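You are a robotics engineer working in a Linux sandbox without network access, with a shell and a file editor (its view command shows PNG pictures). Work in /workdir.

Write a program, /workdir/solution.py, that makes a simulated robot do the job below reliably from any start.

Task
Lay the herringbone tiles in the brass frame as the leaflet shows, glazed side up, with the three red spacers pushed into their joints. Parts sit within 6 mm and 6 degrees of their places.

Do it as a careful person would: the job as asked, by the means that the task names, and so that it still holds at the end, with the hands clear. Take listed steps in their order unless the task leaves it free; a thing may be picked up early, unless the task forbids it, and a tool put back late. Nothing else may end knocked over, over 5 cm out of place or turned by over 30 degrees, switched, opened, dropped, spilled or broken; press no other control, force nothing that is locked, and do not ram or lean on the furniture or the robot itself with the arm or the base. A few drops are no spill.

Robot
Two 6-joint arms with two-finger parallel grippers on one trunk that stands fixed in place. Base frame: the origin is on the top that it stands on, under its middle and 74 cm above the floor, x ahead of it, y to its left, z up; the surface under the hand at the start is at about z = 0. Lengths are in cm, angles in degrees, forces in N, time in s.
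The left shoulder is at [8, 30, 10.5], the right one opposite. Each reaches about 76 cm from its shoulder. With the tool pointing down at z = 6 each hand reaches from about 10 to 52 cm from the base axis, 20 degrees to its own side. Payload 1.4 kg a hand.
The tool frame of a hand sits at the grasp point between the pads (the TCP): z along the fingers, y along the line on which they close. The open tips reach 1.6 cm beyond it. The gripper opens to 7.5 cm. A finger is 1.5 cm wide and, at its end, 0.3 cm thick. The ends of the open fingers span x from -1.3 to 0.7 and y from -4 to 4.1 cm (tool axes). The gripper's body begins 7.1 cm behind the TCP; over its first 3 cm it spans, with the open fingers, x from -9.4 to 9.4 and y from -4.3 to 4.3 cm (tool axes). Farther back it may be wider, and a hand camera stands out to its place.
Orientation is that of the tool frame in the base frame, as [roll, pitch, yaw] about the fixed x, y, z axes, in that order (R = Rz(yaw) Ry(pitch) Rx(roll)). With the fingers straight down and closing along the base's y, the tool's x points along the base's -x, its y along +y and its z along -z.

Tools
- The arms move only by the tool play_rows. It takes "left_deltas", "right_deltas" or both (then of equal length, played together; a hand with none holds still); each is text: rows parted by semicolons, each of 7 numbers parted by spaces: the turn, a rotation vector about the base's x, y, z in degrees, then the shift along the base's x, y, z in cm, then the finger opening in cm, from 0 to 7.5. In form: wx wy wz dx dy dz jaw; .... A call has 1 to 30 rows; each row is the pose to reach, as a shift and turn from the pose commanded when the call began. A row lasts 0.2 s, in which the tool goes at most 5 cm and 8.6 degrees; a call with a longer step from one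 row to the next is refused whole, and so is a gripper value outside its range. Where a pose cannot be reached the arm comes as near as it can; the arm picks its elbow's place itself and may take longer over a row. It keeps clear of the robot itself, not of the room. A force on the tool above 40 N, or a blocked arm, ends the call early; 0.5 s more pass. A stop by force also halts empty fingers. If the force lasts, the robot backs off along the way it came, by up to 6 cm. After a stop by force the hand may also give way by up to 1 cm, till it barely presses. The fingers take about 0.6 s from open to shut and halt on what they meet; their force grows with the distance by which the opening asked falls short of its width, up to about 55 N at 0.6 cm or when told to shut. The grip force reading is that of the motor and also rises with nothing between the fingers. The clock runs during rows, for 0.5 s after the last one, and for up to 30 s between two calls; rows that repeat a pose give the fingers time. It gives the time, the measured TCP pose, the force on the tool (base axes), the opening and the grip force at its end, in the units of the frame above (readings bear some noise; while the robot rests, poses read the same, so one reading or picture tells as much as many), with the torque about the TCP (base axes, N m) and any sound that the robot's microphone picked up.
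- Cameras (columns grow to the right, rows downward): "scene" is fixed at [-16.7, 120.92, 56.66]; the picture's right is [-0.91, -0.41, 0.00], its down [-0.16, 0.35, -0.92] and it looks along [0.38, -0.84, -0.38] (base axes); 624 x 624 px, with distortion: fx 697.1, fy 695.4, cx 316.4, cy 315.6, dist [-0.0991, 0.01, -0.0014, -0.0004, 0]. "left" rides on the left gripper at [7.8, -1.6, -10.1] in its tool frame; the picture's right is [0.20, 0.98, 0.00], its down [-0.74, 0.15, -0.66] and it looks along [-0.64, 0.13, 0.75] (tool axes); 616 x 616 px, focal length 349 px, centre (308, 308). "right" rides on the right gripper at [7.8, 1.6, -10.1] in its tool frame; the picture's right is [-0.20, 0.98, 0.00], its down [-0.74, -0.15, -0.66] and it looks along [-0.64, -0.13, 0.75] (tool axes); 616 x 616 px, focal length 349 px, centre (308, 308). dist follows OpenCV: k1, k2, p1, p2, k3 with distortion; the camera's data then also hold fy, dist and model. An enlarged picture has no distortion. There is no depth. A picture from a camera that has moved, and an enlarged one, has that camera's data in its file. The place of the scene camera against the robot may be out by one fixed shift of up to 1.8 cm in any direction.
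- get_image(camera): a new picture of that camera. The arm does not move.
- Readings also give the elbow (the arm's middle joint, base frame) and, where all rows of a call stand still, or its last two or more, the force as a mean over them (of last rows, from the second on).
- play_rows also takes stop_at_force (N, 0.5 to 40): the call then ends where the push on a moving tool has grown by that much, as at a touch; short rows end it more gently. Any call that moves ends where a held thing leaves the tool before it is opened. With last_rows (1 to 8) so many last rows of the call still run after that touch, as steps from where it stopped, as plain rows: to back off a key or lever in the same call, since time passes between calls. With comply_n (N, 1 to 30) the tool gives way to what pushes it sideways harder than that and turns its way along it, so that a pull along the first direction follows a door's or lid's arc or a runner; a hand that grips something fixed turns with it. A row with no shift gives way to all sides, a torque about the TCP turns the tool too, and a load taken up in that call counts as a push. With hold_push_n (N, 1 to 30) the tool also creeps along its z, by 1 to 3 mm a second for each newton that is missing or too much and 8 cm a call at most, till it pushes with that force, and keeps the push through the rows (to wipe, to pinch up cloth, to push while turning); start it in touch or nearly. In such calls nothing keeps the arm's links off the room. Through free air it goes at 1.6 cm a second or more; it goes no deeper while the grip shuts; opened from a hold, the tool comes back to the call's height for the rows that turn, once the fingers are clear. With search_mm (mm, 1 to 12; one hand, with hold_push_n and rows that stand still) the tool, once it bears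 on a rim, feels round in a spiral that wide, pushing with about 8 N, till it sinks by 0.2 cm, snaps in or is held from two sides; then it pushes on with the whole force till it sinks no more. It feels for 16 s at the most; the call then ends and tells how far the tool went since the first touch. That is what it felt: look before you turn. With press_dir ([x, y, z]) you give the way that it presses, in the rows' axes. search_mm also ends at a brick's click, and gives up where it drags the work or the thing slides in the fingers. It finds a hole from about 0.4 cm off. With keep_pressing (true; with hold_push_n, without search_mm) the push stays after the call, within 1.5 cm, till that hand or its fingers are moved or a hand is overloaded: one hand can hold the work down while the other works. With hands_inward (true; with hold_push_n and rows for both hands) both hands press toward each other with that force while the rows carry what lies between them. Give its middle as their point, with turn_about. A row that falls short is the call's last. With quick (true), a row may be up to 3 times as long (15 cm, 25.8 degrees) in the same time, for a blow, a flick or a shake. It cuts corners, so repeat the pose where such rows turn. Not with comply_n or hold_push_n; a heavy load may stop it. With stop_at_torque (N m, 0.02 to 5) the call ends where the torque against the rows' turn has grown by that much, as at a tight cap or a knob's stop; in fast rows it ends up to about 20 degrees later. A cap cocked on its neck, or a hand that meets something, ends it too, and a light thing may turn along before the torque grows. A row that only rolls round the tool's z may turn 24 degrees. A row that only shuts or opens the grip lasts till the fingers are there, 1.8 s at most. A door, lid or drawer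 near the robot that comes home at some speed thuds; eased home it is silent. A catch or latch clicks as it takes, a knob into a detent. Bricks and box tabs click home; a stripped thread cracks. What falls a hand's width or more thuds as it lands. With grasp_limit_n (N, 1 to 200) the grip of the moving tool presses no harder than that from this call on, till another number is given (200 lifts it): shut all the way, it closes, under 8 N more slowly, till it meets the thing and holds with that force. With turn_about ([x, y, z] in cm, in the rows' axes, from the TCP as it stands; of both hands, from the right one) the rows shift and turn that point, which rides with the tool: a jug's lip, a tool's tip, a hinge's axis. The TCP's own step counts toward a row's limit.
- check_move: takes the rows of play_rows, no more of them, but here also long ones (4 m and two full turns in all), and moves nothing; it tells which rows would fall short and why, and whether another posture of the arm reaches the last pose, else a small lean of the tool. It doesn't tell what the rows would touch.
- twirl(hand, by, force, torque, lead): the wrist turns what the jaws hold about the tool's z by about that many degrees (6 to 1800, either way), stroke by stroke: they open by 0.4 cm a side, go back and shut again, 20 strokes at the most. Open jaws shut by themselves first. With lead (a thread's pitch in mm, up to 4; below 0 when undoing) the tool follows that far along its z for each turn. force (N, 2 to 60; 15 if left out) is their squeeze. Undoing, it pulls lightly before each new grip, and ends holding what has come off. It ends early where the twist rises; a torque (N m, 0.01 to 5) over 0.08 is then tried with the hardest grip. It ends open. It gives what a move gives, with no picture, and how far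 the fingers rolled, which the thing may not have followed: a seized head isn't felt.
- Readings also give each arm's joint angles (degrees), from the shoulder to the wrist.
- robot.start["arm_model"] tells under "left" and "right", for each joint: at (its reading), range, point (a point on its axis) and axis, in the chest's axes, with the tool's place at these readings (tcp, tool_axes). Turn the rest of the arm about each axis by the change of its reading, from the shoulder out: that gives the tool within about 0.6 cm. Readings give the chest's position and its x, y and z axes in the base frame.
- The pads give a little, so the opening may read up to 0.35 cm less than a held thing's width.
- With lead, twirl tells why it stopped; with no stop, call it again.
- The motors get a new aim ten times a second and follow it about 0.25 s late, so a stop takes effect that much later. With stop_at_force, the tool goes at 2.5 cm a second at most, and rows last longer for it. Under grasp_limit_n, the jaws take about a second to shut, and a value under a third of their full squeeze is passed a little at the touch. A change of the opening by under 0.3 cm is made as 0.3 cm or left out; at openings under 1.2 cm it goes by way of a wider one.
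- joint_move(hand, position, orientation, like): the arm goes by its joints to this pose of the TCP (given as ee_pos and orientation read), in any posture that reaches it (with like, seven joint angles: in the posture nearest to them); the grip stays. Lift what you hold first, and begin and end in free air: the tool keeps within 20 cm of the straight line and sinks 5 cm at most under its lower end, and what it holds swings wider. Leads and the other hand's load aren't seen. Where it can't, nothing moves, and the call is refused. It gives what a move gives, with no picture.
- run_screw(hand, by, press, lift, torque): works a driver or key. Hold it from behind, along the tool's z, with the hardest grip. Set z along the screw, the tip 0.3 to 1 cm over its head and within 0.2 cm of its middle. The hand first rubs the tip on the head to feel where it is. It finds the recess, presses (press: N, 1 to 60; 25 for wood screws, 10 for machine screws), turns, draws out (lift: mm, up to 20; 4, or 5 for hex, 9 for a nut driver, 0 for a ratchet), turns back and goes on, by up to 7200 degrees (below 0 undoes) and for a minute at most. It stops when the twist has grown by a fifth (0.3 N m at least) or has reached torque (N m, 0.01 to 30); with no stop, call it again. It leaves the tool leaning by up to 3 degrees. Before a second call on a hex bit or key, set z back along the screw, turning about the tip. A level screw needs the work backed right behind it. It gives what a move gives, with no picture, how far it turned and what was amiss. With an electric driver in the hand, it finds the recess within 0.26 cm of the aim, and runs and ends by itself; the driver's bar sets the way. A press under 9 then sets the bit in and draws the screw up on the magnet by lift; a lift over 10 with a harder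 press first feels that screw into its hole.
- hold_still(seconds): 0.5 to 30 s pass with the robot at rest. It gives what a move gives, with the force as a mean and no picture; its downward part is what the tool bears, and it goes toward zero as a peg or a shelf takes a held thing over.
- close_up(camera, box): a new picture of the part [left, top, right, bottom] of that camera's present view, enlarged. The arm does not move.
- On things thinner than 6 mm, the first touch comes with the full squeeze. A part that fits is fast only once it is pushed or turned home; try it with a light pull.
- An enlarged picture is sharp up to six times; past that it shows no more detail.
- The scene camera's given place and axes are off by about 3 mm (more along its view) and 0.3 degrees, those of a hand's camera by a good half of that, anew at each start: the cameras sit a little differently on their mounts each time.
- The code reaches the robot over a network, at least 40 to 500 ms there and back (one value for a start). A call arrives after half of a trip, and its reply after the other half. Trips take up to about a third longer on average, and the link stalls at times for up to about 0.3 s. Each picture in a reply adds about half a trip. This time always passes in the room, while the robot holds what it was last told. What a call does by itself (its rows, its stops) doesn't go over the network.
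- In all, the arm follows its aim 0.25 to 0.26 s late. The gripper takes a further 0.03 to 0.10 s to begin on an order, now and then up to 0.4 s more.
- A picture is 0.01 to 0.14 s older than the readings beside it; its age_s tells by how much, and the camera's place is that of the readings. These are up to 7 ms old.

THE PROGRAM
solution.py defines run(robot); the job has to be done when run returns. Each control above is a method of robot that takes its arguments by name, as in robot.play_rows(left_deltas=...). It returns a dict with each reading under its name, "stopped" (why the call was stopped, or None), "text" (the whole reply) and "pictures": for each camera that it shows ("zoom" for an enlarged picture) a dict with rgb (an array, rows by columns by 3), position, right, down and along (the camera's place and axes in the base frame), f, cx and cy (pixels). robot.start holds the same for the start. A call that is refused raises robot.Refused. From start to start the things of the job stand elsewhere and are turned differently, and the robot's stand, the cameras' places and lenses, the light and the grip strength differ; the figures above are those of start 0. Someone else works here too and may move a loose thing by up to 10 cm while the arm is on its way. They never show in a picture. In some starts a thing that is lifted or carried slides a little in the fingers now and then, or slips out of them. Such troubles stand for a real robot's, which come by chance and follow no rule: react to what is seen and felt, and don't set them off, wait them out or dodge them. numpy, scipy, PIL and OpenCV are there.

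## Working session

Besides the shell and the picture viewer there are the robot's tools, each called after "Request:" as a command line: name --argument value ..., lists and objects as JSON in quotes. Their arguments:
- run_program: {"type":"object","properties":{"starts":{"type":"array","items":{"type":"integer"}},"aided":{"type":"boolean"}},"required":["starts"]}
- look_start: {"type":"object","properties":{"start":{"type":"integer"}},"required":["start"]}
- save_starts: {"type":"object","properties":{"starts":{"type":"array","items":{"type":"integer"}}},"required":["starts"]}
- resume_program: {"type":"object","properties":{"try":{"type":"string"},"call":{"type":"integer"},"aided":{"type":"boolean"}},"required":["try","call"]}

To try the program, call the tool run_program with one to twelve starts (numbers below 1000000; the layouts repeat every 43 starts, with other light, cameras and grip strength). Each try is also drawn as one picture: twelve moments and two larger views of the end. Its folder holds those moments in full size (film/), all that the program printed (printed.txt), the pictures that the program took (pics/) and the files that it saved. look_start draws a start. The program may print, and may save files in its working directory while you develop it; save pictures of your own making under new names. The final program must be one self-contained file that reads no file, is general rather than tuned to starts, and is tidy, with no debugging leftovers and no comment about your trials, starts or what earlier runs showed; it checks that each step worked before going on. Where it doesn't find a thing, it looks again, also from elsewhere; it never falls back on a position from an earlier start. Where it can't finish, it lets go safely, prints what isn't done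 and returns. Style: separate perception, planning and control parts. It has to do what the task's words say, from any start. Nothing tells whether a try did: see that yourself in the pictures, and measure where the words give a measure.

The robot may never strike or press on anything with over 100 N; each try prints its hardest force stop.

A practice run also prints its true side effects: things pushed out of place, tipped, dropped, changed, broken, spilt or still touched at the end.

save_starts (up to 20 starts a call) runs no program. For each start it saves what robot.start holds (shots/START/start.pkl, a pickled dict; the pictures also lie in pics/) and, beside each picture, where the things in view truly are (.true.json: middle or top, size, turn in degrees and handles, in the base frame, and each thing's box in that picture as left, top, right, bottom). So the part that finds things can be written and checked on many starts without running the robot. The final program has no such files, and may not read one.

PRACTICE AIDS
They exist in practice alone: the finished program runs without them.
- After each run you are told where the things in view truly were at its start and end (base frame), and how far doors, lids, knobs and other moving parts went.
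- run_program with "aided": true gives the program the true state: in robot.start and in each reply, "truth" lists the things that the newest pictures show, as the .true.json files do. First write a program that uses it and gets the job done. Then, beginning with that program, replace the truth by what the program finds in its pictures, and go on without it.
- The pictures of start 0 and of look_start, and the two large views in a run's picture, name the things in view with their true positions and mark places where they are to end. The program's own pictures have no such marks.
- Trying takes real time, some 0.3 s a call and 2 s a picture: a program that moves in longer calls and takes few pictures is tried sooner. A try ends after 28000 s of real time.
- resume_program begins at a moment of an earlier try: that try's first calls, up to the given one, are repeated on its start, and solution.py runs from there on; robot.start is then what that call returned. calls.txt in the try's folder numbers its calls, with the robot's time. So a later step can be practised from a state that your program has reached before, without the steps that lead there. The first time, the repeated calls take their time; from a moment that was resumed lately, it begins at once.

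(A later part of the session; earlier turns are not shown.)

View /tmp/end_b.png

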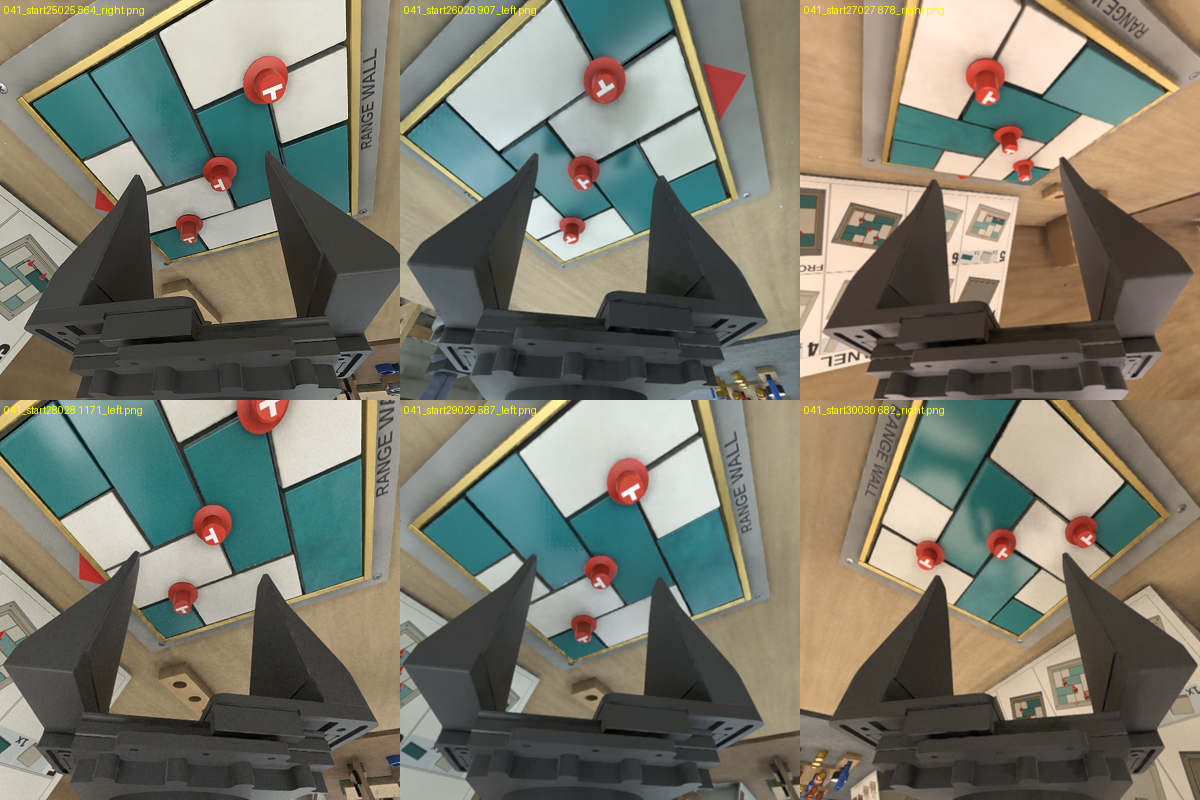

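View /tmp/end_a.png

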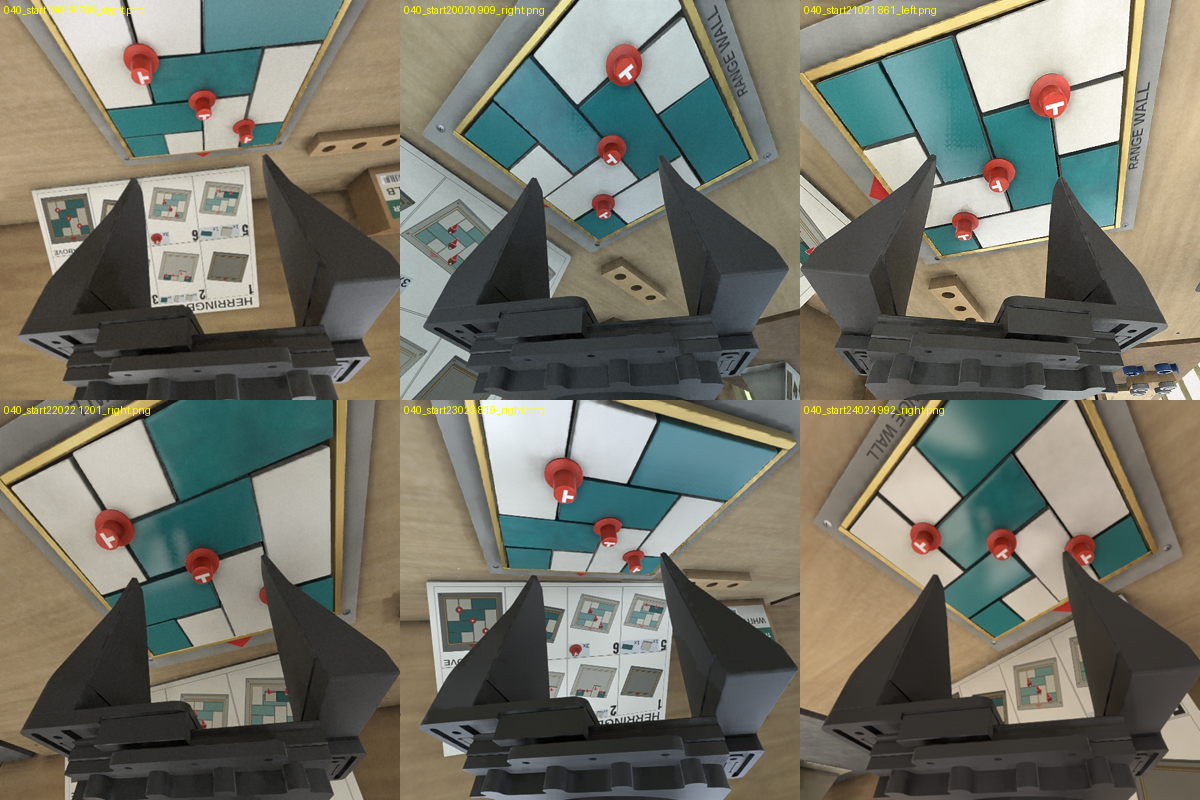

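```bash
cd /workdir; md5sum solution.py; python3 -m py_compile solution.py && echo compiles; grep -nE "^(import|from) " solution.py; echo ---; grep -nEi "\bopen\(|pickle|truth|imwrite|\.save\(|\bDEV\b|debug|trial|start [0-9]+|earlier run|TODO" solution.py; echo ---; grep -n "print(" solution.py
```

```text
9f11bc15b6e2fb40a08b6123b56a578d  solution.py
compiles
6:import itertools
7:from collections import Counter, namedtuple
8:from contextlib import suppress
9:from copy import copy
10:from functools import cached_property, lru_cache
12:import cv2
13:import numpy as np
14:from scipy.ndimage import map_coordinates
15:from scipy.optimize import least_squares, linprog
16:from scipy.spatial.transform import Rotation
---
803:    trial = copy(tile)
804:    trial.pose = pose
805:    fit = fit_edges(view.picture, view.tool, [trial], np.diag(np.r_[Belief.WOBBLE, freedom]), np.zeros(12),
---
3049:        print(self.report())
```

```bash
cd /workdir; echo ---; for d in runs/*; do n=$(wc -l < $d/printed.txt 2>/dev/null); if [ "${n:-99}" -le 12 ]; then echo "$d [$n]: $(tail -1 $d/printed.txt | cut -c1-110)"; fi; done | tail -45
```

```text
---
runs/031_start7007 [1]: Done: the ten tiles are laid and the three spacers are in their joints.
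runs/031_start8008 [1]: Done: the ten tiles are laid and the three spacers are in their joints.
runs/031_start9009 [1]: Done: the ten tiles are laid and the three spacers are in their joints.
runs/032_start8008 [2]: calls 933 pictures 267 cpu 108 setbacks 1 nudges 9
runs/032_start9009 [2]: calls 957 pictures 258 cpu 114 setbacks 0 nudges 8
runs/033_start1106 [2]: calls 721 pictures 187 cpu 77 setbacks 2 nudges 1
runs/033_start501 [2]: calls 1112 pictures 308 cpu 120 setbacks 1 nudges 8
runs/033_start602 [2]: calls 1101 pictures 307 cpu 100 setbacks 2 nudges 3
runs/033_start703 [2]: calls 685 pictures 181 cpu 90 setbacks 6 nudges 1
runs/033_start804 [2]: calls 655 pictures 173 cpu 71 setbacks 0 nudges 1
runs/033_start905 [2]: calls 815 pictures 220 cpu 86 setbacks 0 nudges 2
runs/034_start1305 [2]: calls 1342 pictures 375 cpu 190 setbacks 10 nudges 15
runs/034_start1423 [2]: calls 695 pictures 186 cpu 70 setbacks 1 nudges 5
runs/034_start1511 [2]: calls 1276 pictures 365 cpu 134 setbacks 1 nudges 8
runs/034_start1621 [2]: calls 978 pictures 263 cpu 96 setbacks 1 nudges 5
runs/034_start1746 [2]: calls 762 pictures 204 cpu 78 setbacks 1 nudges 3
runs/034_start703 [2]: calls 732 pictures 197 cpu 102 setbacks 4 nudges 2
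runs/035_start13013 [1]: Done: the ten tiles are laid and the three spacers are in their joints.
runs/035_start14014 [1]: Done: the ten tiles are laid and the three spacers are in their joints.
runs/035_start15015 [1]: Done: the ten tiles are laid and the three spacers are in their joints.
runs/035_start16016 [1]: Not done: the teal tile at row 0.5, column 3.5; the white tile at row 1.0, column 1.5; the teal tile at row 1.
runs/035_start17017 [1]: Done: the ten tiles are laid and the three spacers are in their joints.
runs/035_start18018 [1]: Done: the ten tiles are laid and the three spacers are in their joints.
runs/036_start16016 [2]: calls 403 pictures 98 cpu 61 setbacks 1 nudges 0
runs/037_start16016 [2]: calls 1170 pictures 313 cpu 171 setbacks 4 nudges 12
runs/037_start2101 [2]: calls 801 pictures 202 cpu 119 setbacks 4 nudges 2
runs/037_start2212 [2]: calls 1127 pictures 317 cpu 171 setbacks 6 nudges 14
runs/037_start2323 [2]: calls 759 pictures 196 cpu 98 setbacks 4 nudges 2
runs/038_start16016 [2]: calls 702 pictures 186 cpu 86 setbacks 1 nudges 1
runs/039_start2404 [2]: calls 835 pictures 211 cpu 103 setbacks 3 nudges 2
runs/039_start2515 [2]: calls 1038 pictures 263 cpu 145 setbacks 4 nudges 4
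runs/039_start2626 [2]: calls 856 pictures 208 cpu 102 setbacks 5 nudges 1
runs/039_start2737 [2]: calls 1808 pictures 419 cpu 188 setbacks 6 nudges 3
runs/040_start19019 [1]: Done: the ten tiles are laid and the three spacers are in their joints.
runs/040_start20020 [1]: Done: the ten tiles are laid and the three spacers are in their joints.
runs/040_start21021 [1]: Done: the ten tiles are laid and the three spacers are in their joints.
runs/040_start22022 [1]: Done: the ten tiles are laid and the three spacers are in their joints.
runs/040_start23023 [1]: Done: the ten tiles are laid and the three spacers are in their joints.
runs/040_start24024 [1]: Done: the ten tiles are laid and the three spacers are in their joints.
runs/041_start25025 [1]: Done: the ten tiles are laid and the three spacers are in their joints.
runs/041_start26026 [1]: Done: the ten tiles are laid and the three spacers are in their joints.
runs/041_start27027 [1]: Done: the ten tiles are laid and the three spacers are in their joints.
runs/041_start28028 [1]: Done: the ten tiles are laid and the three spacers are in their joints.
runs/041_start29029 [1]: Done: the ten tiles are laid and the three spacers are in their joints.
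runs/041_start30030 [1]: Done: the ten tiles are laid and the three spacers are in their joints.bash: runs/002_start1/printed.txt: No such file or directory
bash: runs/021_start15/printed.txt: No such file or directory
```

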